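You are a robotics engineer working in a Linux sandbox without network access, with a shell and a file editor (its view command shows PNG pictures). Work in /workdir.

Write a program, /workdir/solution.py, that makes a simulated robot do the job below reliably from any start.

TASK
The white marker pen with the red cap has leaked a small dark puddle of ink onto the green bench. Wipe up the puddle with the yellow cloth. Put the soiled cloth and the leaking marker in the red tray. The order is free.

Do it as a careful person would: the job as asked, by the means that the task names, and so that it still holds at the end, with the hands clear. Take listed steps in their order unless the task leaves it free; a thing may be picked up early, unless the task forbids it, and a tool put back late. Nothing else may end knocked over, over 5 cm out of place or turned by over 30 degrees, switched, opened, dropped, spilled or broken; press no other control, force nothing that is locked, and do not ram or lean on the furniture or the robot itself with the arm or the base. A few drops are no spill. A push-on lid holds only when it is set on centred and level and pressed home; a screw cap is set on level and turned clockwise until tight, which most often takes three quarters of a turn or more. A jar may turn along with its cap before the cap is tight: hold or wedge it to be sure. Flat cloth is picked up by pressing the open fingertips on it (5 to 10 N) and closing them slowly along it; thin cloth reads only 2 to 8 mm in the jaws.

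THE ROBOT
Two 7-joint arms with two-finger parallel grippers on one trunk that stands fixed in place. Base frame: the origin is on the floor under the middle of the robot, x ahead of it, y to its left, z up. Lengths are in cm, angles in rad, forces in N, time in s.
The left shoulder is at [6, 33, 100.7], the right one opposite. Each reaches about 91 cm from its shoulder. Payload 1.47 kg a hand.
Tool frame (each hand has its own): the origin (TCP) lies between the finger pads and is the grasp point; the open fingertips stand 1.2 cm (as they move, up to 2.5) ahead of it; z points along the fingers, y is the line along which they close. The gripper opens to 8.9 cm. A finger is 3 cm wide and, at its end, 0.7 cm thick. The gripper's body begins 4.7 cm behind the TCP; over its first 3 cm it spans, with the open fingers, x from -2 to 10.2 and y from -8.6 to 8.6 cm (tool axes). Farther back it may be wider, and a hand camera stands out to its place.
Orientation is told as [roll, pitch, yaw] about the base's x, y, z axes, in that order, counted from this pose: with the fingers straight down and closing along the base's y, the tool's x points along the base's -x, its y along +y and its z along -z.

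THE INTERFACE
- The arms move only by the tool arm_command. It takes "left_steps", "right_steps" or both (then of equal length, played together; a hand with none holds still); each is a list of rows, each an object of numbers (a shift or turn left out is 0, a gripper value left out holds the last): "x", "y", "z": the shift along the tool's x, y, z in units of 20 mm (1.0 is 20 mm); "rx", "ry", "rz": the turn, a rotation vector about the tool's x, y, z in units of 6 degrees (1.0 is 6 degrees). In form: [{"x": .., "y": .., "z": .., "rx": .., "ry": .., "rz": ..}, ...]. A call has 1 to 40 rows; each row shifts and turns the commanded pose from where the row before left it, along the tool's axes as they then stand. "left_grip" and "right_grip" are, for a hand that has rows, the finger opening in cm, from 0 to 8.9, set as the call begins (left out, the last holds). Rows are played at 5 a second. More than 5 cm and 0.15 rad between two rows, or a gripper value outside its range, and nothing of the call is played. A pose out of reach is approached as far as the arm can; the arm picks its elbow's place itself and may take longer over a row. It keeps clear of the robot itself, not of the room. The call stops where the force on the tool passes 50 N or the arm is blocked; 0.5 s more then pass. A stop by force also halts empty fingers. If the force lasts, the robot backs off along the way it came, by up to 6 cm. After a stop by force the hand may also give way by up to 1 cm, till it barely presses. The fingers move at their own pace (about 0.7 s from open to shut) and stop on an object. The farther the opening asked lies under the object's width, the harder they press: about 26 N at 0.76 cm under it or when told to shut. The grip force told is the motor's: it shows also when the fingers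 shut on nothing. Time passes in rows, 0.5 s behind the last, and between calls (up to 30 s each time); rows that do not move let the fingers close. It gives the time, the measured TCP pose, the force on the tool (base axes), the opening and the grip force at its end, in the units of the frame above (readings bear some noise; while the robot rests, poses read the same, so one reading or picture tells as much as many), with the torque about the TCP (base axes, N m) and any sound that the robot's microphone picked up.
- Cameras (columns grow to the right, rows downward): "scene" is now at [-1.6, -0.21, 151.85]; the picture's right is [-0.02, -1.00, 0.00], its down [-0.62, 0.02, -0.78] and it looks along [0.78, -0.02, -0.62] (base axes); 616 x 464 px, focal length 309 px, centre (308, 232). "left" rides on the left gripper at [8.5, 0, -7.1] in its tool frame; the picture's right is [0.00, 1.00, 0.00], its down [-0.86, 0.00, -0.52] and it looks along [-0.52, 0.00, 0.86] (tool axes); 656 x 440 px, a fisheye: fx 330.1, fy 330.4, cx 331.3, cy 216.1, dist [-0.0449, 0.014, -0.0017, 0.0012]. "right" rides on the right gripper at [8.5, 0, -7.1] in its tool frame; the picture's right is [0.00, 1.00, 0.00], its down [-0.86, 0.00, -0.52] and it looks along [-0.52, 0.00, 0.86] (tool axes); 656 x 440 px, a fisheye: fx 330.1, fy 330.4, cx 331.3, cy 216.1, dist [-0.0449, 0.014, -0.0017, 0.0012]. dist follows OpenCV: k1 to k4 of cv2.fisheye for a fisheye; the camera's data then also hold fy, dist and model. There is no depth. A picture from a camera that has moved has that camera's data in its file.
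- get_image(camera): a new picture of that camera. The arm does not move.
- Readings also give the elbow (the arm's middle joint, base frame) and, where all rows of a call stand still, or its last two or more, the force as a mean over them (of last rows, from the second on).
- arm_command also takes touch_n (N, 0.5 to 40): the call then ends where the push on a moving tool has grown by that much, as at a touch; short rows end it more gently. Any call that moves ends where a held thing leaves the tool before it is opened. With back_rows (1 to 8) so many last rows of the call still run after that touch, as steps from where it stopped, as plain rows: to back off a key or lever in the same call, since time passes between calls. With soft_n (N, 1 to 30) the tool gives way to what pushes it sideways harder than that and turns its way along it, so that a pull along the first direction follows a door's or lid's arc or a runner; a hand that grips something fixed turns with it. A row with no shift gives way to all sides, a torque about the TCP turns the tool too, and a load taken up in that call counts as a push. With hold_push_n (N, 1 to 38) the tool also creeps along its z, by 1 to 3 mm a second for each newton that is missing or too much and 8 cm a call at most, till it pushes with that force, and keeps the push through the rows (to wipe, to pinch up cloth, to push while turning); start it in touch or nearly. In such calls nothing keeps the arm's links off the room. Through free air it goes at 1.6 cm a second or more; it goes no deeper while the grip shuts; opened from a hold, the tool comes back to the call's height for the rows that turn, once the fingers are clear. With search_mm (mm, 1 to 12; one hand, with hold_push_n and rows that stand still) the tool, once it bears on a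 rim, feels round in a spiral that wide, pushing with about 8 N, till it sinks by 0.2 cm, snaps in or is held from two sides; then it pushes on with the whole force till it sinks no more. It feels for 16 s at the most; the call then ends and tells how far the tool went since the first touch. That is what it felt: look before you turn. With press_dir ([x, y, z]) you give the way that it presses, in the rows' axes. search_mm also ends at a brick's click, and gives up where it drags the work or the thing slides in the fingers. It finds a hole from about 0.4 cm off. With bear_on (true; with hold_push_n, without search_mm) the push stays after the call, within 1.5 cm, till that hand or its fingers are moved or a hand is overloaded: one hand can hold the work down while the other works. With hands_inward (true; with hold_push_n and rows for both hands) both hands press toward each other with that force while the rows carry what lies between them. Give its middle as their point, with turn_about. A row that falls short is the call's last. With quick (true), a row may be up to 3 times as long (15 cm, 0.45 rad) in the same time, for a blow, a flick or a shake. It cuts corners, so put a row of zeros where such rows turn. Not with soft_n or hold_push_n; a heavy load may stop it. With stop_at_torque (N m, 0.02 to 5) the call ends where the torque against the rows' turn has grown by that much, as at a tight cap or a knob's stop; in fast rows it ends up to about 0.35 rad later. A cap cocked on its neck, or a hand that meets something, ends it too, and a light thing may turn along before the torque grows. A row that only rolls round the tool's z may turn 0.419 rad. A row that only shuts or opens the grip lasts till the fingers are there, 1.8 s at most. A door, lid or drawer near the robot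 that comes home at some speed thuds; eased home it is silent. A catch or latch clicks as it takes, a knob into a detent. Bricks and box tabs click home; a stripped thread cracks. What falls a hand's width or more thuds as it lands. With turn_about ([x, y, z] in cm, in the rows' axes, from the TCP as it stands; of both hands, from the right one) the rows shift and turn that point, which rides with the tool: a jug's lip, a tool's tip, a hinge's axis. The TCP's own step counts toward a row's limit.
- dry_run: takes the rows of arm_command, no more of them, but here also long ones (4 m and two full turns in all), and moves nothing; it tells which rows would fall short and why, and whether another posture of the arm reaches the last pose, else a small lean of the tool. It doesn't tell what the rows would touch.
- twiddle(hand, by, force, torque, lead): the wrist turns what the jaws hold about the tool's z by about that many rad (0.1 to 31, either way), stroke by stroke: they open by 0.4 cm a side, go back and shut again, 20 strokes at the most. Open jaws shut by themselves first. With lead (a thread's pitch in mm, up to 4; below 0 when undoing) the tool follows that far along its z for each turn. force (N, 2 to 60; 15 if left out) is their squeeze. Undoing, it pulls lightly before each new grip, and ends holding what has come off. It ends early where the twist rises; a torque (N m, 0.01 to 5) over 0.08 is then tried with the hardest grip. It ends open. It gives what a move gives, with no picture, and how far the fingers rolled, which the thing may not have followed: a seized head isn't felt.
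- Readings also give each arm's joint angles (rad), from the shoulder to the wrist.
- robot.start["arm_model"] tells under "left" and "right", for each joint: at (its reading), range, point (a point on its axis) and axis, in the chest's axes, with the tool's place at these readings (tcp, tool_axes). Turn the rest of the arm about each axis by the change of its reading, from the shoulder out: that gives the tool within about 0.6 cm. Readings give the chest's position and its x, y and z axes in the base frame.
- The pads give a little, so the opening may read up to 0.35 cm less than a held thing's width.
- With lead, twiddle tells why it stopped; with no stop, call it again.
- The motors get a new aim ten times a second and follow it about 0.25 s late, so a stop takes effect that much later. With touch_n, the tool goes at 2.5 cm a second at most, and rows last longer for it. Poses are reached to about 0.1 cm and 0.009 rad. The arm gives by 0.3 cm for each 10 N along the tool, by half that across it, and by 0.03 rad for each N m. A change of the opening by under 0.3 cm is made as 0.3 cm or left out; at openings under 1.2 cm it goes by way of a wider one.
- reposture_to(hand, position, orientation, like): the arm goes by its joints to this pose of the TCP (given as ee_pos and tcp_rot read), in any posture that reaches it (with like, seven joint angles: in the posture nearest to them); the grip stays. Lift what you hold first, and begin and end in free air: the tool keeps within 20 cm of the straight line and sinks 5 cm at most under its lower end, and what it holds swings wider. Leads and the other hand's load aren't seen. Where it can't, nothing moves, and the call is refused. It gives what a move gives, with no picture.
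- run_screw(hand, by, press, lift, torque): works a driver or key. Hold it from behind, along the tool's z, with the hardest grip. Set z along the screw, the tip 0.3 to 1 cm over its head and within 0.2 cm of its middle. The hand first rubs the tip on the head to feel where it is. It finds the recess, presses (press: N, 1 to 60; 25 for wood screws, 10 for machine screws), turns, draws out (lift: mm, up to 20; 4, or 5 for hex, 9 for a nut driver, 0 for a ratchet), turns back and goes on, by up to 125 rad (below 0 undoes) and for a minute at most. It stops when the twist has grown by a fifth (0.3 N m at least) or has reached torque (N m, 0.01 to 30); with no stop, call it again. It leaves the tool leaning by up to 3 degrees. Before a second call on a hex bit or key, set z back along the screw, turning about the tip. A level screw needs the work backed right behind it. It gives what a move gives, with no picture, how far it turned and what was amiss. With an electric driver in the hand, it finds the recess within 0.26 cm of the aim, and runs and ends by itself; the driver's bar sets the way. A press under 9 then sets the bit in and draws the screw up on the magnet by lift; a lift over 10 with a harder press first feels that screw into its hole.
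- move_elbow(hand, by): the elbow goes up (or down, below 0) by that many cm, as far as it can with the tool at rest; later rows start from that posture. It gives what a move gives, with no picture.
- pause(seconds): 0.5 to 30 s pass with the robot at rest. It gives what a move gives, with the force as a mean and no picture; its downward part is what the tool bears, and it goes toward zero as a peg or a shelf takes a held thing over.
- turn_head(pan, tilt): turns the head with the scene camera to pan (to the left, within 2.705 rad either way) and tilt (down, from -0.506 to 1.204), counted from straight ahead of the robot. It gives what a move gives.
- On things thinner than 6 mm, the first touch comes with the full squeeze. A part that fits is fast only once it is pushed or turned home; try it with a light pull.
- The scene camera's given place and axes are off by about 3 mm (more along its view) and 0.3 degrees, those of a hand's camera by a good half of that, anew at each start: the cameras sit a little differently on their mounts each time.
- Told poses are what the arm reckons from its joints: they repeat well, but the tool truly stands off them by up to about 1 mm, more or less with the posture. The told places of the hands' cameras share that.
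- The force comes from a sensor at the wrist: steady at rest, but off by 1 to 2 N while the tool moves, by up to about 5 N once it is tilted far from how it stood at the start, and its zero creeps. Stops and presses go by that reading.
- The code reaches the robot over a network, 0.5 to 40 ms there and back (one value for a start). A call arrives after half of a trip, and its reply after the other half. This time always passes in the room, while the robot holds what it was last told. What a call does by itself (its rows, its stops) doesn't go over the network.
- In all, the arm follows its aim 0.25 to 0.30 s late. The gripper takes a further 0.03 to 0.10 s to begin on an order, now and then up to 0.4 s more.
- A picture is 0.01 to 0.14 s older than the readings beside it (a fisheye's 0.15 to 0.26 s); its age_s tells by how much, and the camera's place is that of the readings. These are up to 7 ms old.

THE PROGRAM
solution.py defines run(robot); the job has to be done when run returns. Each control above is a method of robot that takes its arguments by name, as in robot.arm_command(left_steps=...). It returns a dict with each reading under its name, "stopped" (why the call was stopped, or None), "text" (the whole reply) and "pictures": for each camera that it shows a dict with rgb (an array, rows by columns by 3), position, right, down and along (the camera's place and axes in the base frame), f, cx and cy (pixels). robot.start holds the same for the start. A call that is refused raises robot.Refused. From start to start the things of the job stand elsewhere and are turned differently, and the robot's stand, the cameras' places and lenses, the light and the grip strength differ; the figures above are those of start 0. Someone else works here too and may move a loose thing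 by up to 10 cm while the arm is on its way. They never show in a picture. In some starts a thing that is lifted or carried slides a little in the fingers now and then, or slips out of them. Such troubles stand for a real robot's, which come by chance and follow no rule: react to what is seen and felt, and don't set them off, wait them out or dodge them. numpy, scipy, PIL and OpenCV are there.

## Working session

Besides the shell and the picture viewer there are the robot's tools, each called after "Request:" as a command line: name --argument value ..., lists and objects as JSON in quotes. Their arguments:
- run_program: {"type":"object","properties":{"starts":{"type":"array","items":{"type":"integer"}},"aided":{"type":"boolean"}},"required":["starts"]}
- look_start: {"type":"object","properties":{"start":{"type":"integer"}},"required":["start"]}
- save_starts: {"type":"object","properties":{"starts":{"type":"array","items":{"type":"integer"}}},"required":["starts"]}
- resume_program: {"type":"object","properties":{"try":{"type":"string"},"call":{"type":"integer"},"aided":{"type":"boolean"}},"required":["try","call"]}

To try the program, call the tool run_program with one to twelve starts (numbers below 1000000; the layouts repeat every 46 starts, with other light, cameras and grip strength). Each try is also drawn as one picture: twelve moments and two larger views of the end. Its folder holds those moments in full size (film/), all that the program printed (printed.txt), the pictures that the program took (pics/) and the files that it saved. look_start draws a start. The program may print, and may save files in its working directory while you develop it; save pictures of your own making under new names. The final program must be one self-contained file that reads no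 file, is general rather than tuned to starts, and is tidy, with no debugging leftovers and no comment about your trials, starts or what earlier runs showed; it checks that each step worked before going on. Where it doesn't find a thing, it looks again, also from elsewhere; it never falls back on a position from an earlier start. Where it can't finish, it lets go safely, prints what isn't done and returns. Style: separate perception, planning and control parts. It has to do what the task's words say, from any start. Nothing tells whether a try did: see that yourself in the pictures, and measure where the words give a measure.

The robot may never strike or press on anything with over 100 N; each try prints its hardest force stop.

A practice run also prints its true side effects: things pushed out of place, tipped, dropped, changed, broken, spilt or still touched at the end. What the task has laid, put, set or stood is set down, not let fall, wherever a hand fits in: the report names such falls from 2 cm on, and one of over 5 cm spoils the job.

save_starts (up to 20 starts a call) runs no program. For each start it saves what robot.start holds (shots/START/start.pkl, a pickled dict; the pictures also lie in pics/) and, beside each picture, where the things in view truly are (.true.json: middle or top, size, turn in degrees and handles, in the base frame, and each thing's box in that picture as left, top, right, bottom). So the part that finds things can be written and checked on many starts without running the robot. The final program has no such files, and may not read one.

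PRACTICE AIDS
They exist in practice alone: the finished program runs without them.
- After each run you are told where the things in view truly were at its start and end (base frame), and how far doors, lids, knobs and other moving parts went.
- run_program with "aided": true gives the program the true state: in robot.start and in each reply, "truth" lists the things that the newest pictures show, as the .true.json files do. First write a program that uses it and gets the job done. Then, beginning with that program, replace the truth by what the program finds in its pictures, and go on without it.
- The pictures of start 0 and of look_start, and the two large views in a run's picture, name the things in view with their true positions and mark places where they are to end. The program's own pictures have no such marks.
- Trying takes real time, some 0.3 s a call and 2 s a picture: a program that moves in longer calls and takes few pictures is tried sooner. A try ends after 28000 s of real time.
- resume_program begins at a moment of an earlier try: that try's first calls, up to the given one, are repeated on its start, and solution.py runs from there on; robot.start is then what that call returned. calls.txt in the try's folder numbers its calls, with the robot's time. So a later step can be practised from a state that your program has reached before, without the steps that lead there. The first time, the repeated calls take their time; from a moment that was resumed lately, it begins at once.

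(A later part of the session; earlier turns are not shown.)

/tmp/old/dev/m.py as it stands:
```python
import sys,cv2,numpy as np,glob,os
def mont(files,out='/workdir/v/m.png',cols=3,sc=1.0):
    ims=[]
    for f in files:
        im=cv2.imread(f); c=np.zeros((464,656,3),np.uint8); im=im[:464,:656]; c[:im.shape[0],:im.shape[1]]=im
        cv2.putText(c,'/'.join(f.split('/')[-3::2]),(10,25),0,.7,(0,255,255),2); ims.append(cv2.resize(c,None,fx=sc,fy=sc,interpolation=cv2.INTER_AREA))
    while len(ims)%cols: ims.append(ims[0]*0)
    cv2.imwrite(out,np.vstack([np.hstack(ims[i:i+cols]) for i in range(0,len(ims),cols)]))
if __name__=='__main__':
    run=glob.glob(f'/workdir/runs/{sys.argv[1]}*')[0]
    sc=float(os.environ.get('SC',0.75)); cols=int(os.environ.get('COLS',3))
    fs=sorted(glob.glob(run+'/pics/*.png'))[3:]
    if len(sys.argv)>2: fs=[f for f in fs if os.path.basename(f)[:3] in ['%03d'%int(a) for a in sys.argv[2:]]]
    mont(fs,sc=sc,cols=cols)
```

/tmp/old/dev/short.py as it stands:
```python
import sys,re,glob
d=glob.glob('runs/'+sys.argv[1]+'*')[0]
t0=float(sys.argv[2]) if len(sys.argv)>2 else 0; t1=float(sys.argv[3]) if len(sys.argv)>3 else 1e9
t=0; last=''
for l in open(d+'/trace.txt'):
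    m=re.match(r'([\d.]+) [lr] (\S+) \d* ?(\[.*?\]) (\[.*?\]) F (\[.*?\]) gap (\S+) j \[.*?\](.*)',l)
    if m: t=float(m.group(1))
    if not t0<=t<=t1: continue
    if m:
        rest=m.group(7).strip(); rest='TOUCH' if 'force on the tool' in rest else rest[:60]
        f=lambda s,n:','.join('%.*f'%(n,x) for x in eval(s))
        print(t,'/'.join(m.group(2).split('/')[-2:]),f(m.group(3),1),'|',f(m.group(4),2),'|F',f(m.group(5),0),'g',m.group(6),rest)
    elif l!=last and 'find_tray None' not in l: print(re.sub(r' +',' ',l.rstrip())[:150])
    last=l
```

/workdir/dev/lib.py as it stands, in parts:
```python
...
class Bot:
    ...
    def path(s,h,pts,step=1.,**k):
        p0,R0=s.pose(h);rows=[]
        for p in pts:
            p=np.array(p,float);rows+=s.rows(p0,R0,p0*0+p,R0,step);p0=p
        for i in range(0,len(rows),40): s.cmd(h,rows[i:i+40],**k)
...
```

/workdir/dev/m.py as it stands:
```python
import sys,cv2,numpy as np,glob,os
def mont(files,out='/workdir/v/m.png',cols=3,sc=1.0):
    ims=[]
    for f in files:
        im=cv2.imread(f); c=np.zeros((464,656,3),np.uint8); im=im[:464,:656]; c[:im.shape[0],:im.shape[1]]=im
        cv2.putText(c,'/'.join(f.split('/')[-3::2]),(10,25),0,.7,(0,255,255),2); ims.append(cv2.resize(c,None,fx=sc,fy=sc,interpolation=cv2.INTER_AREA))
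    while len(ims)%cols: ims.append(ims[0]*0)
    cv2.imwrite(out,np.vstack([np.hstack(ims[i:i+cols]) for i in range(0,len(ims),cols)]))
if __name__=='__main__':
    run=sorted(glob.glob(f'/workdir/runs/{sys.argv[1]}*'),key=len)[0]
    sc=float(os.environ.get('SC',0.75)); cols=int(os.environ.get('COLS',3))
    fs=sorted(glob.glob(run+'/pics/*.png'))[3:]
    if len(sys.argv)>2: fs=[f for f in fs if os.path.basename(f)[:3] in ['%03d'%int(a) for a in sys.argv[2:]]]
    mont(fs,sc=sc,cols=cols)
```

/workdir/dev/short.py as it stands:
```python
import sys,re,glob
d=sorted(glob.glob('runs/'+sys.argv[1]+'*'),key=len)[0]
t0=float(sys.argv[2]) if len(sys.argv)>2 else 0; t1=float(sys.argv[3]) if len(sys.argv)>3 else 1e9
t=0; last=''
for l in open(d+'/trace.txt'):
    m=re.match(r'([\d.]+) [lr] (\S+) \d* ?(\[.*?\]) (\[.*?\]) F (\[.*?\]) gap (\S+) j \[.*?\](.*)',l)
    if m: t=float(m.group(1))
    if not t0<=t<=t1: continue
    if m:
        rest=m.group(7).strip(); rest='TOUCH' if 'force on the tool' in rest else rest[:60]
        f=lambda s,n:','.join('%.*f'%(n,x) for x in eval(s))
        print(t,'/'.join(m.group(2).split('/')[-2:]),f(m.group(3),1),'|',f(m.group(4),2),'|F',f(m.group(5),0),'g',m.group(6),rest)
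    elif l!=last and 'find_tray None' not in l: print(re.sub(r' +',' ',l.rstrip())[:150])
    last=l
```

View /workdir/v/m.png

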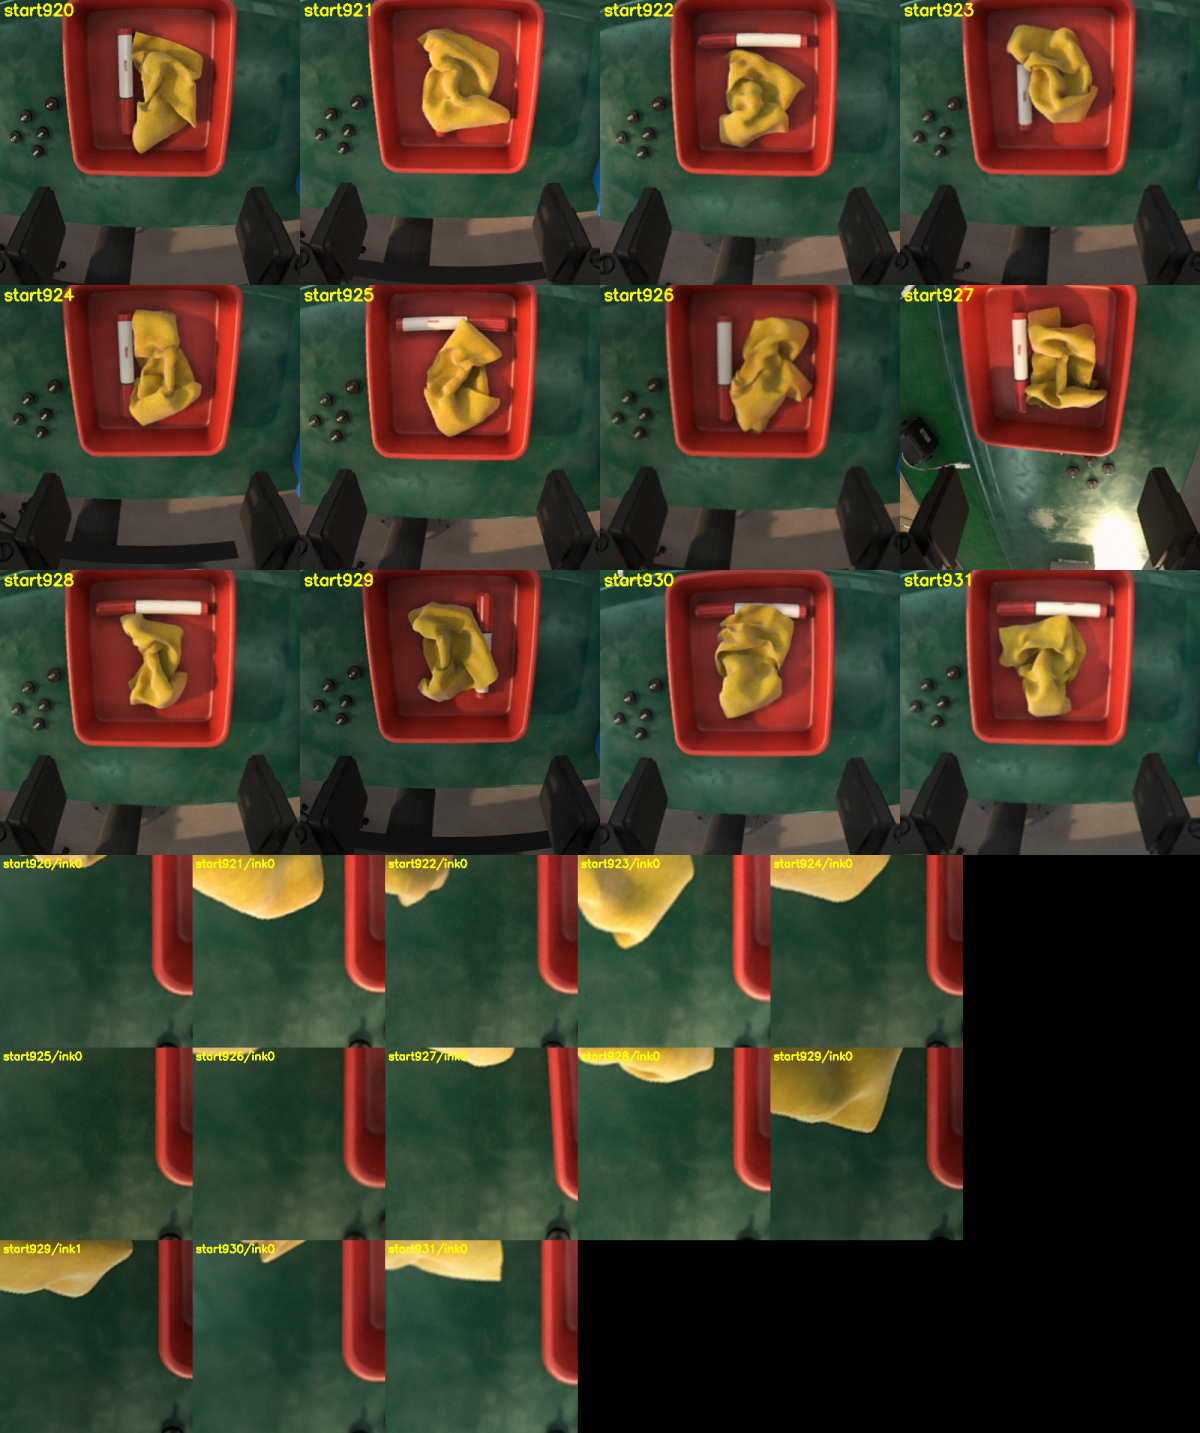

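Request:
run_program --starts '[978,979,980,981,982,983,984,985,986,987,988,989]'

```text
start 978: the program ran to its end; ended at 147 s after 78 calls; force stops 0; side effects: none; picture: runs/041_start978/film.png
truly, at the start (base frame, cm): cleaning cloth middle [66.8, 14.8, 76.1], its own corners [[56.7, 22.8, 76.1], [58.7, 5.2, 76.1], [76.3, 7.0, 76.1], [74.4, 24.6, 76.1]], 100% lying open; reject tray middle [80.0, -22.0, 78.7], turned 0.0 degrees; marker pen middle [57.5, -29.7, 76.9], turned -102.0 degrees
truly, at the end (base frame, cm): 
done

start 979: the program ran to its end; ended at 143 s after 77 calls; force stops 0; side effects: none; picture: runs/041_start979/film.png
truly, at the start (base frame, cm): 
truly, at the end (base frame, cm): 
done

start 980: the program ran to its end; ended at 144 s after 77 calls; force stops 0; side effects: none; picture: runs/041_start980/film.png
truly, at the start (base frame, cm): cleaning cloth middle [56.8, 24.8, 76.1], its own corners [[46.7, 32.8, 76.1], [48.7, 15.2, 76.1], [66.3, 17.0, 76.1], [64.4, 34.6, 76.1]], 100% lying open; reject tray middle [70.0, -12.0, 78.7], turned 0.0 degrees; marker pen middle [52.2, -19.3, 76.9], turned -64.0 degrees; lamp bracket middle [58.2, -43.1, 90.0], turned 85.0 degrees; lamp bracket middle [55.4, -44.9, 89.6], turned 83.0 degrees; lamp bracket middle [57.2, -40.6, 84.6], turned 112.0 degrees; lamp bracket middle [59.6, -40.7, 87.4], turned -99.0 degrees; lamp bracket middle [55.6, -41.2, 83.1], turned -26.0 degrees; lamp bracket middle [55.5, -43.9, 84.1], turned -45.0 degrees; lamp bracket middle [60.8, -41.9, 84.1], turned 6.0 degrees; lamp bracket middle [56.5, -48.4, 86.0], turned -24.0 degrees; lamp bracket middle [67.6, -38.4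, 87.5], turned -123.0 degrees; lamp bracket middle [55.4, -48.8, 85.3], turned -117.0 degrees; lamp bracket middle [62.5, -39.6, 81.4], turned 176.0 degrees; lamp bracket middle [58.3, -41.5, 79.9], turned 26.0 degrees; lamp bracket middle [64.3, -42.5, 84.7], turned -33.0 degrees
truly, at the end (base frame, cm): 
done

start 981: the program ran to its end; ended at 141 s after 78 calls; force stops 0; side effects: none; picture: runs/041_start981/film.png
truly, at the start (base frame, cm): cleaning cloth middle [66.8, 19.8, 76.1], its own corners [[56.7, 27.8, 76.1], [58.7, 10.2, 76.1], [76.3, 12.0, 76.1], [74.4, 29.6, 76.1]], 100% lying open; reject tray middle [80.0, -17.0, 78.7], turned 0.0 degrees; marker pen middle [60.4, -29.6, 76.9], turned 71.0 degrees; thumb screw middle [69.8, 0.5, 76.8], turned -10.0 degrees; thumb screw middle [72.2, 4.2, 76.8], turned 170.0 degrees; thumb screw middle [72.8, -1.0, 76.8], turned 60.0 degrees
truly, at the end (base frame, cm): 
done

start 982: the program ran to its end; ended at 145 s after 79 calls; force stops 0; side effects: none; picture: runs/041_start982/film.png
truly, at the start (base frame, cm): cleaning cloth middle [66.8, 19.8, 76.1], its own corners [[56.7, 27.8, 76.1], [58.7, 10.2, 76.1], [76.3, 12.0, 76.1], [74.4, 29.6, 76.1]], 100% lying open; reject tray middle [80.0, -17.0, 78.7], turned 0.0 degrees; marker pen middle [65.4, -30.9, 76.9], turned 79.0 degrees
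truly, at the end (base frame, cm): 
done

start 983: the program ran to its end; ended at 138 s after 78 calls; force stops 0; side effects: none; picture: runs/041_start983/film.png
truly, at the start (base frame, cm): 
truly, at the end (base frame, cm): 
done

start 984: the program ran to its end; ended at 171 s after 99 calls; force stops 0; side effects: none; picture: runs/041_start984/film.png
truly, at the start (base frame, cm): cleaning cloth middle [61.8, 24.8, 76.1], its own corners [[51.7, 32.8, 76.1], [53.7, 15.2, 76.1], [71.3, 17.0, 76.1], [69.4, 34.6, 76.1]], 100% lying open; reject tray middle [75.0, -12.0, 78.7], turned 0.0 degrees; marker pen middle [62.9, -30.1, 76.9], turned 19.0 degrees; lamp bracket middle [62.2, -40.6, 84.6], turned 112.0 degrees; lamp bracket middle [60.4, -44.9, 89.6], turned 83.0 degrees; lamp bracket middle [63.2, -43.1, 90.0], turned 85.0 degrees; lamp bracket middle [60.6, -41.2, 83.1], turned -26.0 degrees; lamp bracket middle [64.6, -40.7, 87.4], turned -99.0 degrees; lamp bracket middle [60.5, -43.9, 84.1], turned -45.0 degrees; lamp bracket middle [65.8, -41.9, 84.1], turned 6.0 degrees; lamp bracket middle [61.5, -48.4, 86.0], turned -24.0 degrees; lamp bracket middle [60.4, -48.8, 85.3], turned -117.0 degrees; lamp bracket middle [63.3, -41.5, 79.9], turned 26.0 degrees; lamp bracket middle [67.5, -39.6, 81.4], turned 176.0 degrees; lamp bracket middle [62.1, -43.1, 77.8], turned -88.0 degrees; lamp bracket middle [72.6, -38.4, 87.5], turned -123.0 degrees
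truly, at the end (base frame, cm): 
done

start 985: the program ran to its end; ended at 147 s after 78 calls; force stops 0; side effects: none; picture: runs/041_start985/film.png
truly, at the start (base frame, cm): cleaning cloth middle [61.8, 14.8, 76.1], its own corners [[51.7, 22.8, 76.1], [53.7, 5.2, 76.1], [71.3, 7.0, 76.1], [69.4, 24.6, 76.1]], 100% lying open; reject tray middle [75.0, -22.0, 78.7], turned 0.0 degrees; marker pen middle [62.5, -35.8, 76.9], turned -8.0 degrees; lamp bracket middle [60.4, -54.9, 89.6], turned 83.0 degrees; lamp bracket middle [63.2, -53.1, 90.0], turned 85.0 degrees; lamp bracket middle [62.3, -50.6, 84.6], turned 112.0 degrees; lamp bracket middle [64.6, -50.7, 87.4], turned -99.0 degrees; lamp bracket middle [60.6, -53.9, 84.1], turned -45.0 degrees; lamp bracket middle [60.6, -51.2, 83.1], turned -26.0 degrees; lamp bracket middle [65.8, -51.9, 84.1], turned 6.0 degrees; lamp bracket middle [61.5, -58.3, 86.0], turned -24.0 degrees; lamp bracket middle [60.4, -58.8, 85.3], turned -117.0 degrees; lamp bracket middle [63.3, -51.5, 79.9], turned 26.0 degrees; lamp bracket middle [67.5, -49.6, 81.4], turned 176.0 degrees; lamp bracket middle [72.6, -48.4, 87.5], turned -123.0 degrees; lamp bracket middle [62.1, -53.1, 77.8], turned -88.0 degrees
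truly, at the end (base frame, cm): 
done

start 986: the program ran to its end; ended at 176 s after 91 calls; force stops 0; side effects: none; picture: runs/041_start986/film.png
truly, at the start (base frame, cm): cleaning cloth middle [66.8, 14.8, 76.1], its own corners [[56.7, 22.8, 76.1], [58.7, 5.2, 76.1], [76.3, 7.0, 76.1], [74.4, 24.6, 76.1]], 100% lying open; reject tray middle [80.0, -22.0, 78.7], turned 0.0 degrees; marker pen middle [60.2, -23.5, 76.9], turned -180.0 degrees; belt speed dial middle [73.6, 34.8, 82.9], turned to 0.0 degrees (shut -45.0, open 45.0); thumb screw middle [69.8, -4.5, 76.8], turned -10.0 degrees; thumb screw middle [72.2, -0.8, 76.8], turned 170.0 degrees; lamp bracket middle [65.4, -54.9, 89.6], turned 83.0 degrees; lamp bracket middle [67.2, -50.6, 84.6], turned 112.0 degrees; lamp bracket middle [68.2, -53.1, 90.0], turned 85.0 degrees
truly, at the end (base frame, cm): 
truly, parts that move: belt speed dial turns from -45 (shut) to 45 (open) degrees: 0 at the start, 0 to 0 on the way, 0 at the end
stow_marker: the right hand missed the marker
done

start 987: the program ran to its end; ended at 148 s after 77 calls; force stops 0; side effects: none; picture: runs/041_start987/film.png
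truly, at the start (base frame, cm): cleaning cloth middle [61.8, 19.8, 76.1], its own corners [[51.7, 27.8, 76.1], [53.7, 10.2, 76.1], [71.3, 12.0, 76.1], [69.4, 29.6, 76.1]], 100% lying open; reject tray middle [75.0, -17.0, 78.7], turned 0.0 degrees; marker pen middle [55.6, -19.8, 76.9], turned -171.0 degrees; lamp bracket middle [63.2, -48.1, 90.0], turned 85.0 degrees; lamp bracket middle [60.4, -49.9, 89.6], turned 83.0 degrees; lamp bracket middle [62.2, -45.6, 84.6], turned 112.0 degrees; lamp bracket middle [64.6, -45.7, 87.4], turned -99.0 degrees; lamp bracket middle [60.6, -46.2, 83.1], turned -26.0 degrees; lamp bracket middle [60.5, -48.9, 84.1], turned -45.0 degrees; lamp bracket middle [65.8, -46.9, 84.1], turned 6.0 degrees; lamp bracket middle [61.5, -53.4, 86.0], turned -24.0 degrees; thumb screw middle [64.8, 0.5, 76.8], turned -10.0 degrees; lamp bracket middle [60.4, -53.8, 85.3], turned -117.0 degrees; thumb screw middle [67.2, 4.2, 76.8], turned 170.0 degrees
truly, at the end (base frame, cm): 
done

start 988: the program ran to its end; ended at 147 s after 78 calls; force stops 0; side effects: none; picture: runs/041_start988/film.png
truly, at the start (base frame, cm): cleaning cloth middle [61.8, 19.8, 76.1], its own corners [[51.7, 27.8, 76.1], [53.7, 10.2, 76.1], [71.3, 12.0, 76.1], [69.4, 29.6, 76.1]], 100% lying open; reject tray middle [75.0, -17.0, 78.7], turned 0.0 degrees; marker pen middle [63.5, -34.4, 76.9], turned 8.0 degrees; lamp bracket middle [63.2, -48.1, 90.0], turned 85.0 degrees; lamp bracket middle [64.6, -45.7, 87.4], turned -99.0 degrees; lamp bracket middle [62.3, -45.6, 84.6], turned 112.0 degrees; lamp bracket middle [60.4, -49.9, 89.6], turned 83.0 degrees; lamp bracket middle [60.6, -46.2, 83.1], turned -26.0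 degrees; lamp bracket middle [65.8, -46.9, 84.1], turned 6.0 degrees; lamp bracket middle [60.6, -48.9, 84.1], turned -45.0 degrees; lamp bracket middle [72.6, -43.4, 87.5], turned -123.0 degrees; lamp bracket middle [61.5, -53.3, 86.0], turned -24.0 degrees; lamp bracket middle [73.9, -45.7, 88.7], turned -76.0 degrees; lamp bracket middle [67.5, -44.6, 81.4], turned 176.0 degrees; lamp bracket middle [69.3, -47.4, 84.7], turned -33.0 degrees; lamp bracket middle [63.3, -46.5, 79.9], turned 26.0 degrees
truly, at the end (base frame, cm): 
done

start 989: the program ran to its end; ended at 123 s after 66 calls; force stops 0; side effects: none; picture: runs/041_start989/film.png
truly, at the start (base frame, cm): cleaning cloth middle [66.8, 24.8, 76.1], its own corners [[56.7, 32.8, 76.1], [58.7, 15.2, 76.1], [76.3, 17.0, 76.1], [74.4, 34.6, 76.1]], 100% lying open; reject tray middle [80.0, -12.0, 78.7], turned 0.0 degrees; marker pen middle [70.2, -24.1, 76.9], turned 2.0 degrees
truly, at the end (base frame, cm): 
survey: the bench is not felt at the height at which it was seen
survey: the bench is not felt at the height at which it was seen
survey: the bench is not felt at the height at which it was seen
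survey: the bench is not felt at the height at which it was seen
survey: the bench is not felt at the height at which it was seen
survey: the bench is not felt at the height at which it was seen
survey: the bench is not felt at the height at which it was seen
survey: the bench is not felt at the height at which it was seen
not done: putting the cloth in the tray, putting the marker in the tray, wiping up the puddle
```

```bash
cd /workdir; python3 dev/short.py 041_start989 0 45 | cut -c1-150; cat dev/tstart.py; SC=0.8 COLS=2 python3 - <<'E'
import sys; sys.path.insert(0,'dev')
from m import mont
import glob
mont(sorted(glob.glob('runs/041_start989/pics/*.png'))[:4],cols=2,sc=0.9)
E
```

```text
 > find_bench_height 74.5
 > find_tray [ 81.96 -12.68] 1.0
4.7 travel/move 26.0,61.1,108.8 | 0.00,0.01,1.45 |F 0,-0,0 g 8.88 
6.4 r reposture_to [50.07, -25.02, 108.7] [-0.002, 0.002, -0.318] [0.307, -0.103, -0.119, 1.81, -0.014, 1.436, -2.634] None
8.4 travel/move 66.5,-16.8,98.6 | -0.00,0.00,-0.33 |F 0,0,1 g 8.88 
 > plan_free_spot [ 64.5 -16.5]
10.1 travel/move 64.5,-16.5,95.4 | 0.00,-0.01,-0.23 |F -0,0,0 g 2.95 
11.2 travel/move 64.4,-16.4,87.0 | -0.00,0.00,-0.22 |F 0,0,1 g 2.95 
14.8 feel_bench/feel 64.6,-16.5,79.9 | -0.00,0.00,-0.23 |F -0,0,0 g 2.95 
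16.7 feel_bench/feel 64.6,-16.5,78.5 | 0.00,0.00,-0.23 |F -0,0,1 g 2.95 TOUCH
17.8 feel_bench/feel 64.6,-16.5,78.5 | -0.00,0.00,-0.23 |F -1,-0,1 g 2.95 TOUCH
!! survey: the bench is not felt at the height at which it was seen
20.8 free_hands 64.6,-16.5,95.5 | 0.00,0.00,-0.23 |F -0,0,-0 g 2.95 
 > find_bench_height 74.5
 > find_tray [ 81.96 -12.68] 1.0
22.8 travel/move 66.5,-16.8,98.5 | 0.00,-0.00,-0.23 |F -0,0,-0 g 8.83 
 > plan_free_spot [ 64.5 -16.5]
24.0 travel/move 64.4,-16.5,95.4 | 0.00,-0.00,-0.23 |F 0,0,-0 g 3.0 
25.3 travel/move 64.5,-16.5,87.0 | -0.00,0.00,-0.23 |F -0,0,-0 g 3.0 
28.9 feel_bench/feel 64.6,-16.5,80.0 | -0.00,0.00,-0.22 |F -0,0,0 g 3.0 
30.8 feel_bench/feel 64.6,-16.5,78.5 | -0.00,0.00,-0.22 |F -1,0,1 g 3.0 TOUCH
31.9 feel_bench/feel 64.6,-16.5,78.5 | -0.00,0.00,-0.22 |F -1,0,1 g 3.0 TOUCH
!! survey: the bench is not felt at the height at which it was seen
34.9 free_hands 64.5,-16.6,95.6 | 0.00,0.00,-0.23 |F -0,-0,-0 g 3.04 
 > find_bench_height 74.5
 > find_tray [ 81.96 -12.68] 1.0
36.9 travel/move 66.5,-16.8,98.4 | 0.00,0.00,-0.23 |F -0,0,0 g 8.88 
 > plan_free_spot [ 64.5 -16.5]
38.5 travel/move 64.5,-16.5,95.6 | 0.00,0.00,-0.23 |F -0,0,0 g 2.95 
39.9 travel/move 64.5,-16.6,86.9 | 0.00,-0.00,-0.22 |F -0,0,0 g 2.95 
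43.3 feel_bench/feel 64.5,-16.6,79.9 | 0.00,0.00,-0.23 |F 0,0,0 g 2.95 
import sys; sys.path.insert(0,'dev')
from col import *
from multiprocessing import Pool
def job(s):
    st=pickle.load(open(f'shots/{s}/start.pkl','rb')); T=truth(s)
    views=[View(p) for p in st['pictures'].values()]
    z=find_bench_height(views); msg=[]
    if z is None or abs(z-76)>1.0: msg.append(f'bench {z}')
    t=find_tray(views,76.0)
    if not t or distance(t.centre,T['reject tray']['centre'][:2])>1.2: msg.append(f'tray {t}')
    nm=nc=0
    for n,v in zip(st['pictures'],views):
        m=find_marker(v,76.9,t); c=find_cloth(v,76.3)
        if m:
            if 'marker pen' in T and distance(m.centre,T['marker pen']['centre'][:2])>2.5: msg.append(f'marker {n} {m.centre.round(1)}')
            else: nm+=1
        if c:
            if distance(c.centre,T['cleaning cloth']['centre'][:2])>9 or c.area>420: msg.append(f'cloth {n} {c.centre.round(1)} {c.area}')
            else: nc+=1
    pud=find_puddle(views,76.0)
    if pud and distance(pud.centre-T['cleaning cloth']['centre'][:2],(-3,-27.9))>4: msg.append(f'puddle {pud.centre.round(1)}')
    return s,msg,nm,nc,pud is not None,z
with Pool(2) as P: R=P.map(job,starts)
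for s,msg,*_ in R:
    if msg: print(s,msg)
print('marker views',np.bincount([r[2] for r in R]),'cloth views',np.bincount([r[3] for r in R]),'puddle',sum(r[4] for r in R),len(R))
print('bench',np.unique([r[5] for r in R],return_counts=True))
```

View /workdir/v/m.png

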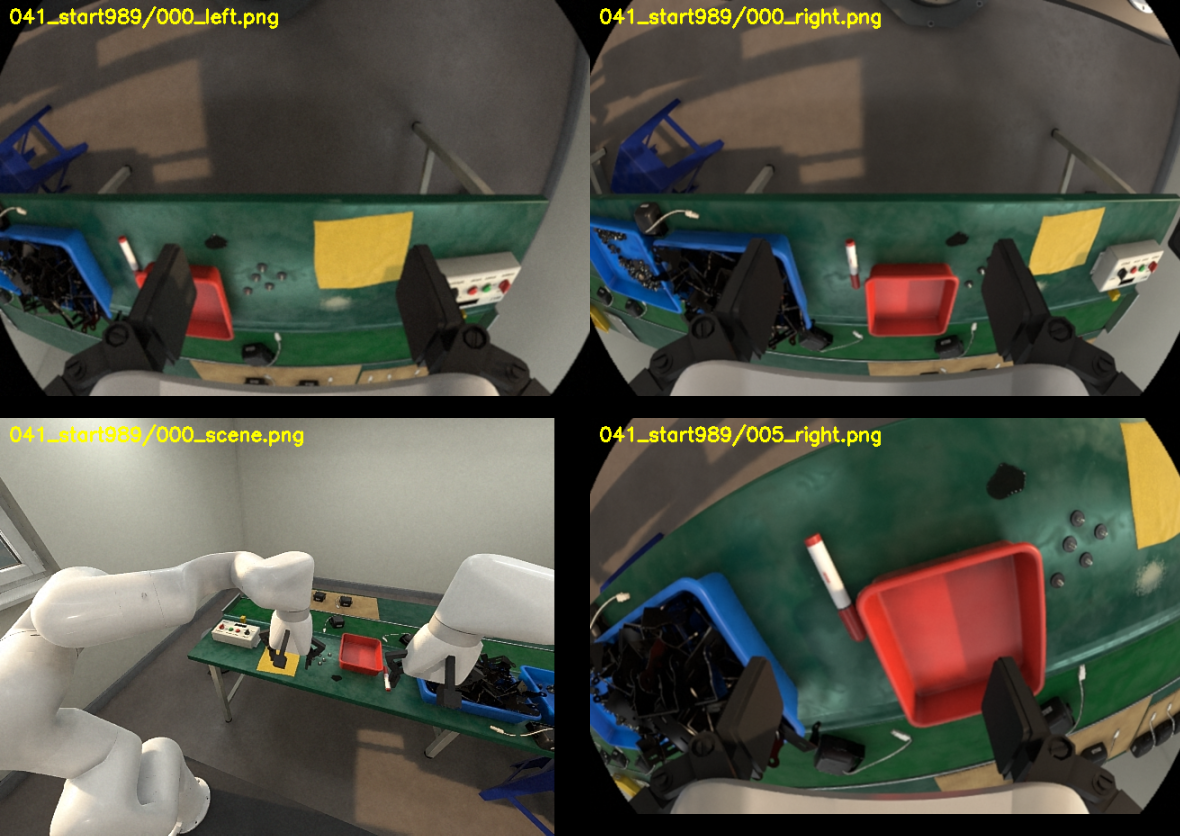

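```bash
cd /workdir; wc -l src/*; cat src/a_head.py src/b_perception.py
```

```text
   44 src/a_head.py
  356 src/b_perception.py
  443 src/c_planning.py
  161 src/d_control.py
  561 src/e_job.py
 1565 total
"""Wipe up the ink with the cloth; put the cloth and the marker in the red tray.

Perception flattens camera pictures onto level planes and finds the things by
colour and size. Planning chooses hand poses that are in reach and clear of the
containers. Control turns poses into arm rows. The job ties these together and
checks every step. Lengths are in cm, angles in rad, all in the base frame.
"""
from dataclasses import dataclass, replace
from itertools import combinations, product

import cv2
import numpy as np
from scipy import ndimage
from scipy.spatial.transform import Rotation

TRAY_LENGTH, TRAY_WIDTH, TRAY_HEIGHT = 22.0, 19.0, 5.5
TRAY_WALL, TRAY_FLOOR = 1.2, 0.3
BIN_HEIGHT, BIN_LIP, BIN_HEAP = 7.5, 2.0, 17.0
MARKER_LENGTH, MARKER_RADIUS = 13.5, 0.9
BARREL_LENGTH, BARREL_SHIFT = 7.7, 1.9
FINGERTIP = 2.45
UP = np.array([0.0, 0.0, 1.0])


def heading(angle):
    return np.array([np.cos(angle), np.sin(angle)])


def bearing(vector):
    return float(np.arctan2(vector[1], vector[0]))


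def at_height(xy, z):
    return np.array([xy[0], xy[1], z], float)


def unit(vector):
    return vector / np.linalg.norm(vector)


def distance(a, b):
    return float(np.linalg.norm(np.subtract(a, b)))


# ---------------------------------------------------------------- perception

class Grid:
    """A level raster whose columns run along x and whose rows run along y."""

    def __init__(self, centre, half, cell):
        self.cell = cell
        self.origin = np.subtract(centre, half).astype(float)
        columns, rows = (2 * np.broadcast_to(half, 2) / cell).astype(int) + 1
        self.shape = (rows, columns)
        self.xy = self.world(np.dstack(np.meshgrid(np.arange(columns), np.arange(rows))))

    def world(self, index):
        return self.origin + np.asarray(index, float) * self.cell

    def sample(self, layer, xy):
        index = np.moveaxis((np.asarray(xy) - self.origin) / self.cell, -1, 0)
        values = ndimage.map_coordinates(np.asarray(layer, np.float32), index[::-1].reshape(2, -1),
                                         order=1, mode='nearest')
        return values.reshape(index.shape[1:])

    def signed_distance(self, mask):
        """Distance to the mask's edge, negative inside it."""
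        def depth(area):
            return np.maximum(cv2.distanceTransform(area.astype(np.uint8), cv2.DIST_L2, 5) - 0.5, 0)
        return np.clip((depth(~mask) - depth(mask)) * self.cell, -99, 99)

    def grown(self, mask, by):
        return self.signed_distance(mask) <= by

    def area(self, mask):
        return float(np.count_nonzero(mask)) * self.cell ** 2

    def blobs(self, mask, least, most=np.inf):
        count, labels, stats, _ = cv2.connectedComponentsWithStats(mask.astype(np.uint8))
        areas = stats[:, cv2.CC_STAT_AREA] * self.cell ** 2
        return [labels == i for i in range(1, count) if least <= areas[i] <= most]


WORK_AREA = Grid((58.0, 0.0), (46.0, 66.0), 0.25)


class Colours:
    """Colour classes of a picture."""

    def __init__(self, rgb, seen):
        red, green, blue = np.moveaxis(rgb.astype(np.float32), -1, 0)
        hue, saturation, value = np.moveaxis(cv2.cvtColor(rgb, cv2.COLOR_RGB2HSV), -1, 0)
        self.seen = seen
        self.value = value
        self.green = (green - red > np.maximum(8, 0.09 * green)) & (blue < 1.08 * green)
        self.red = ((hue <= 8) | (hue >= 172)) & (saturation > 100) & (value > 40)
        self.blue = (hue > 98) & (hue < 112) & (saturation > 130) & (value > 30)
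        self.yellow = (hue >= 16) & (hue <= 33) & (saturation > 85) & (value > 60)
        self.bright_yellow = self.yellow & (saturation > 135)
        self.white = (saturation < 85) & (value > 90) & (green - red < 0.07 * green)
        self.dark = seen & (value < 45) & ~self.green & ~self.red & ~self.blue


def white_balanced(rgb):
    """The picture with its colour cast evened out, so that the lightest pale parts are a warm white."""
    pixels = rgb[::4, ::4].reshape(-1, 3) + 1.0
    pale = (pixels.min(1) > 0.45 * pixels.max(1)) & (pixels.max(1) < 252)
    lightest = pixels[np.argsort(pale * pixels.min(1))[-400:]]
    gains = np.clip((1.04, 1.0, 0.9) / np.median(lightest / lightest[:, 1:2], axis=0), 0.7, 1.4)
    return np.minimum(rgb * (gains / gains.min()), 255).astype(np.uint8)


class View:
    """A picture with the place and lens of its camera."""

    def __init__(self, picture):
        self.camera = picture
        self.rgb = cv2.GaussianBlur(white_balanced(np.ascontiguousarray(picture['rgb'], np.uint8)), (0, 0), 0.7)
        self.position = np.array(picture['position'], float)
        self.axes = np.array([picture['right'], picture['down'], picture['along']], float)

    def project(self, points):
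        camera = self.camera
        x, y, z = np.moveaxis((points - self.position) @ self.axes.T, -1, 0)
        radius = np.hypot(x, y) + 1e-9
        angle = np.arctan2(radius, z)
        if camera.get('model') == 'fisheye':
            bent = angle * np.polyval([*camera['dist'][::-1], 1.0], angle ** 2)
        else:
            bent = np.tan(np.minimum(angle, 1.2))
        column = camera['cx'] + camera['f'] * bent * x / radius
        row = camera['cy'] + camera.get('fy', camera['f']) * bent * y / radius
        column[angle > 1.03] = -9
        return column.astype(np.float32), row.astype(np.float32)

    def colours_at(self, points):
        column, row = self.project(points)
        rows, columns = self.rgb.shape[:2]
        seen = (column >= 0) & (column <= columns - 1) & (row >= 0) & (row <= rows - 1)
        rgb = cv2.remap(self.rgb, column, row, cv2.INTER_LINEAR)
        rgb[~seen] = 0
        return Colours(rgb, seen)

    def flatten(self, grid, z):
        """The picture as it falls on the level plane at height z."""
        return self.colours_at(np.dstack([grid.xy, np.full(grid.shape, z)]))


@dataclass
class Tray:
    centre: np.ndarray
    angle: float

    def signed_distance(self, xy):
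        """Distance to the rim's outer edge, negative inside it."""
        axes = np.array([heading(self.angle), heading(self.angle + np.pi / 2)])
        beyond = np.abs((xy - self.centre) @ axes.T) - (TRAY_LENGTH / 2, TRAY_WIDTH / 2)
        return np.linalg.norm(np.maximum(beyond, 0), axis=-1) + np.minimum(beyond.max(-1), 0)

    def kept_off(self, xy, gap):
        """The points, moved outwards where they are nearer to the rim than the gap."""
        slope = [self.signed_distance(xy + step) - self.signed_distance(xy - step) for step in 0.5 * np.eye(2)]
        return xy + (np.maximum(0.0, gap - self.signed_distance(xy)) * slope).T


@dataclass
class Marker:
    centre: np.ndarray
    angle: float

    def along(self, offsets):
        """Points on the axis; the cap lies at positive offsets."""
        return self.centre + np.multiply.outer(offsets, heading(self.angle))

    def axis(self, z):
        """Points from end to end of the marker, at this height."""
        return np.array([at_height(xy, z) for xy in self.along(np.linspace(-0.5, 0.5, 7) * MARKER_LENGTH)])


@dataclass
class Patch:
    """Something flat on the bench, as the points that it covers."""
    points: np.ndarray
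    cell: float

    @property
    def centre(self):
        return self.points.mean(0)

    @property
    def area(self):
        return len(self.points) * self.cell ** 2

    def mask(self, grid):
        index = np.rint((self.points - grid.origin) / grid.cell).astype(int)
        index = index[((index >= 0) & (index < grid.shape[::-1])).all(1)]
        mask = np.zeros(grid.shape, bool)
        mask[index[:, 1], index[:, 0]] = True
        return grid.grown(mask, self.cell / 2)


def convex_fill(mask):
    filled = np.zeros(mask.shape, np.uint8)
    if mask.any():
        cv2.fillConvexPoly(filled, cv2.convexHull(cv2.findNonZero(mask.astype(np.uint8))), 1)
    return filled > 0


def find_bench_height(views):
    """The height at which the views agree best on where the bench is bare."""
    def agreement(grid, z):
        flats = [view.flatten(grid, z) for view in views]
        same = differing = 0
        for a, b in combinations(flats, 2):
            same += np.count_nonzero(a.bright_yellow & b.bright_yellow)
            differing += np.count_nonzero(a.bright_yellow & b.green | a.green & b.bright_yellow)
        return same / (same + differing + 30 / grid.cell ** 2)

    coarse = Grid((58.0, 0.0), (46.0, 66.0), 1.0)
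    rough = max(np.arange(55.0, 96.0, 1.5), key=lambda z: agreement(coarse, z))
    fine = Grid((58.0, 0.0), (46.0, 66.0), 0.4)
    height = max(rough + np.arange(-1.5, 1.6, 0.25), key=lambda z: agreement(fine, z))
    return float(height) if agreement(fine, height) > 0.5 else None


def find_tray(views, bench, known=None):
    """Fits the rim's rectangle to what is red both at rim height and at the bench.

    A known tray is kept unless the views clearly speak for another place.
    """
    grid = WORK_AREA
    red, bare = np.zeros(grid.shape, bool), np.zeros(grid.shape, bool)
    for view in views:
        rim, foot = view.flatten(grid, bench + TRAY_HEIGHT), view.flatten(grid, bench)
        red |= rim.red & grid.grown(foot.red, 1.0)
        bare |= rim.green | grid.grown(foot.green, -1.0)
    blobs = grid.blobs(red & ~bare, 40)
    if not blobs:
        return None
    evidence = np.where(bare, -1.0, red).astype(np.float32)
    middle = grid.xy[max(blobs, key=np.count_nonzero)].mean(0)
    local = Grid((0.0, 0.0), 24.0, 0.25)
    box = (int(TRAY_LENGTH / local.cell) + 1, int(TRAY_WIDTH / local.cell) + 1)

    def fit(angle):
        axes = np.array([heading(angle), heading(angle + np.pi / 2)])
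        score = cv2.blur(grid.sample(evidence, middle + local.xy @ axes), box, borderType=cv2.BORDER_CONSTANT)
        return Tray(middle + local.xy[score >= score.max() - 0.002].mean(0) @ axes, angle)

    def support(tray):
        return float(evidence[tray.signed_distance(grid.xy) < 0].mean())

    rough = max(map(fit, np.radians(np.arange(0, 180, 6))), key=support)
    tray = max(map(fit, rough.angle + np.radians(np.arange(-4, 5))), key=support)
    if support(tray) < 0.42:
        return None
    return known if known and support(known) > support(tray) - 0.07 else tray


def find_bins(view, bench, seen_from):
    """The footprint of the blue bins on WORK_AREA, with the part hidden behind the wall that faces seen_from."""
    def silhouette(z):
        blue = view.flatten(WORK_AREA, z).blue
        return convex_fill(np.any(WORK_AREA.blobs(blue, 12) or [blue & False], axis=0))

    seen = silhouette(bench + BIN_HEIGHT) & WORK_AREA.grown(silhouette(bench), BIN_LIP)
    if not seen.any():
        return seen
    towards = WORK_AREA.xy[seen] - seen_from
    behind = 12 * heading(bearing(towards[np.linalg.norm(towards, axis=1).argmin()]))
    return convex_fill(seen | ndimage.shift(seen, behind[::-1] / WORK_AREA.cell, order=0))


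def find_marker(view, z, tray=None):
    """A white barrel whose axis lies at height z, with a red cap at one end."""
    flat = view.flatten(WORK_AREA, z)
    found = []
    for level in (90, 125, 160, 195, 230):
        for blob in WORK_AREA.blobs(flat.white & (flat.value > level), 4, 32):
            grid = Grid(WORK_AREA.xy[blob].mean(0), 11.0, 0.1)
            found.append(measure_marker(grid, view, z, level, tray))
    return max(filter(None, found), key=lambda pair: pair[0], default=(0, None))[1]


def measure_marker(grid, view, z, level, tray):
    """Score and pose of the white blob of this brightness in the middle of the grid, if it is the marker."""
    flat, middle = view.flatten(grid, z), grid.xy.mean((0, 1))
    blobs = grid.blobs(ndimage.binary_fill_holes(flat.white & (flat.value > level)), 4, 32)
    if not blobs:
        return None
    points = min((grid.xy[blob] for blob in blobs), key=lambda p: distance(p.mean(0), middle))
    centre = points.mean(0)
    spread, axes = np.linalg.eigh(np.cov(points.T))
    width, length = np.sqrt(12 * spread)
    across, along = axes.T
    widening = np.hypot(1.0, (centre - view.position[:2]) @ across / (view.position[2] - z))
    if not (5.5 < length < 9.5 and 1.0 < width < 2 * MARKER_RADIUS * widening + 0.9):
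        return None

    def share(layer, lengthwise, sideways):
        spots = [centre + a * along + b * widening * across for a, b in product(lengthwise, sideways)]
        return float(grid.sample(layer, np.array(spots)).mean())

    def cap_likeness(side):
        stretch = side * (length / 2 + np.linspace(1.2, 3.8, 8))
        return share(flat.red, stretch, (-0.3, 0, 0.3)), share(flat.red, stretch, (-1.8, 1.8))

    side = max((1, -1), key=lambda s: np.dot(cap_likeness(s), (1, -0.6)))
    cap, red_beside_cap = cap_likeness(side)
    in_tray = tray is not None and tray.signed_distance(centre) < -2.0
    red_beside_barrel = share(flat.red, np.linspace(-3, 3, 7), (-1.6, 1.6))
    if cap < 0.6 or (not in_tray and max(red_beside_cap, red_beside_barrel) > 0.55):
        return None
    shift = 0.0 if in_tray else BARREL_SHIFT
    misfit = abs(length - BARREL_LENGTH) + 2 * abs(width - 2 * MARKER_RADIUS * widening) + level / 200
    return cap - 0.2 * misfit, Marker(centre + side * along * shift, bearing(side * along))


def find_marker_shift(view, ends):
    """How far the marker lies, towards its cap, from where these two ends are expected."""
    middle, axis = ends.mean(0), unit(ends[1] - ends[0])
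    facing = unit(np.cross(axis, np.cross(view.position - middle, axis)))
    offsets = np.arange(-14.0, 14.0, 0.1)
    strip = view.colours_at(middle + MARKER_RADIUS * facing + offsets[None, :, None] * axis)
    redness = np.select([strip.red, strip.seen & ~strip.dark], [1, -1])[0]

    def agreement(shift):
        marker = np.abs(offsets - shift) < MARKER_LENGTH / 2
        barrel = np.abs(offsets - shift + BARREL_SHIFT) < BARREL_LENGTH / 2
        return redness[marker & ~barrel].sum() - redness[barrel].sum() - 2 * abs(shift)
    return float(max(np.arange(-8.0, 8.1, 0.25), key=agreement))


def find_cloth(view, z):
    """The largest piece of yellow that is cloth-sized."""
    flat = view.flatten(WORK_AREA, z)
    blobs = [blob for blob in WORK_AREA.blobs(flat.yellow, 30, 600) if flat.bright_yellow[blob].mean() > 0.4]
    if not blobs:
        return None
    return Patch(WORK_AREA.xy[max(blobs, key=np.count_nonzero)], WORK_AREA.cell)


def islands(flat, least, most):
    """The blobs on WORK_AREA that have green all round them."""
    enclosed = ndimage.binary_fill_holes(flat.green) & ~flat.green
    return [ndimage.binary_fill_holes(blob) for blob in WORK_AREA.blobs(enclosed, least, most)]


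def find_blots(view, bench):
    """Compact, partly black islands that have the size of a puddle."""
    flat = view.flatten(WORK_AREA, bench)
    coloured = flat.red | flat.blue | flat.bright_yellow
    return [blob for blob in islands(flat, 5, 32)
            if flat.dark[blob].mean() > 0.15 and coloured[blob].mean() < 0.1
            and WORK_AREA.signed_distance(blob).min() < -1.15]


def find_puddle(views, bench):
    """The blot that two views show in the same place, as only a flat one does."""
    best, puddle = 0.62, None
    for first, second in combinations([find_blots(view, bench) for view in views], 2):
        for a, b in product(first, second):
            overlap = np.count_nonzero(a & b) / np.count_nonzero(a | b)
            if overlap > best:
                best, puddle = overlap, Patch(WORK_AREA.xy[a | b], WORK_AREA.cell)
    return puddle


def find_bare_bench(views, bench):
    """Where on WORK_AREA some view shows only bench or cloth."""
    flats = [view.flatten(WORK_AREA, bench) for view in views]
    bare = np.any([flat.green | flat.bright_yellow for flat in flats], axis=0)
    return ~np.any(WORK_AREA.blobs(~bare, 1.5), axis=0)


def find_loose_things(views, bench):
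    """Where on WORK_AREA any view shows a small island that is darker than a glint."""
    loose = np.zeros(WORK_AREA.shape, bool)
    for view in views:
        flat = view.flatten(WORK_AREA, bench)
        for blob in islands(flat, 1.5, 40):
            around = ndimage.binary_dilation(blob, iterations=3) & ~blob
            if np.percentile(flat.value[blob], 35) < 0.9 * np.median(flat.value[around]):
                loose |= blob
    return loose


def find_ink(view, bench, puddle):
    """The ink that is left about the puddle's place; None if that place is hidden."""
    grid = Grid(puddle.centre, 7.0, 0.08)
    flat = view.flatten(grid, bench)
    place = puddle.mask(grid)
    hidden = grid.grown(flat.yellow | flat.red | ~flat.seen, 0.6)
    if hidden[place].mean() > 0.05:
        return None
    surroundings = cv2.medianBlur(np.ascontiguousarray(flat.value), 31)
    ink = grid.grown(place, 1.5) & ~hidden & (flat.dark | (flat.value < 0.72 * surroundings))
    return Patch(grid.xy[ink], grid.cell)
```

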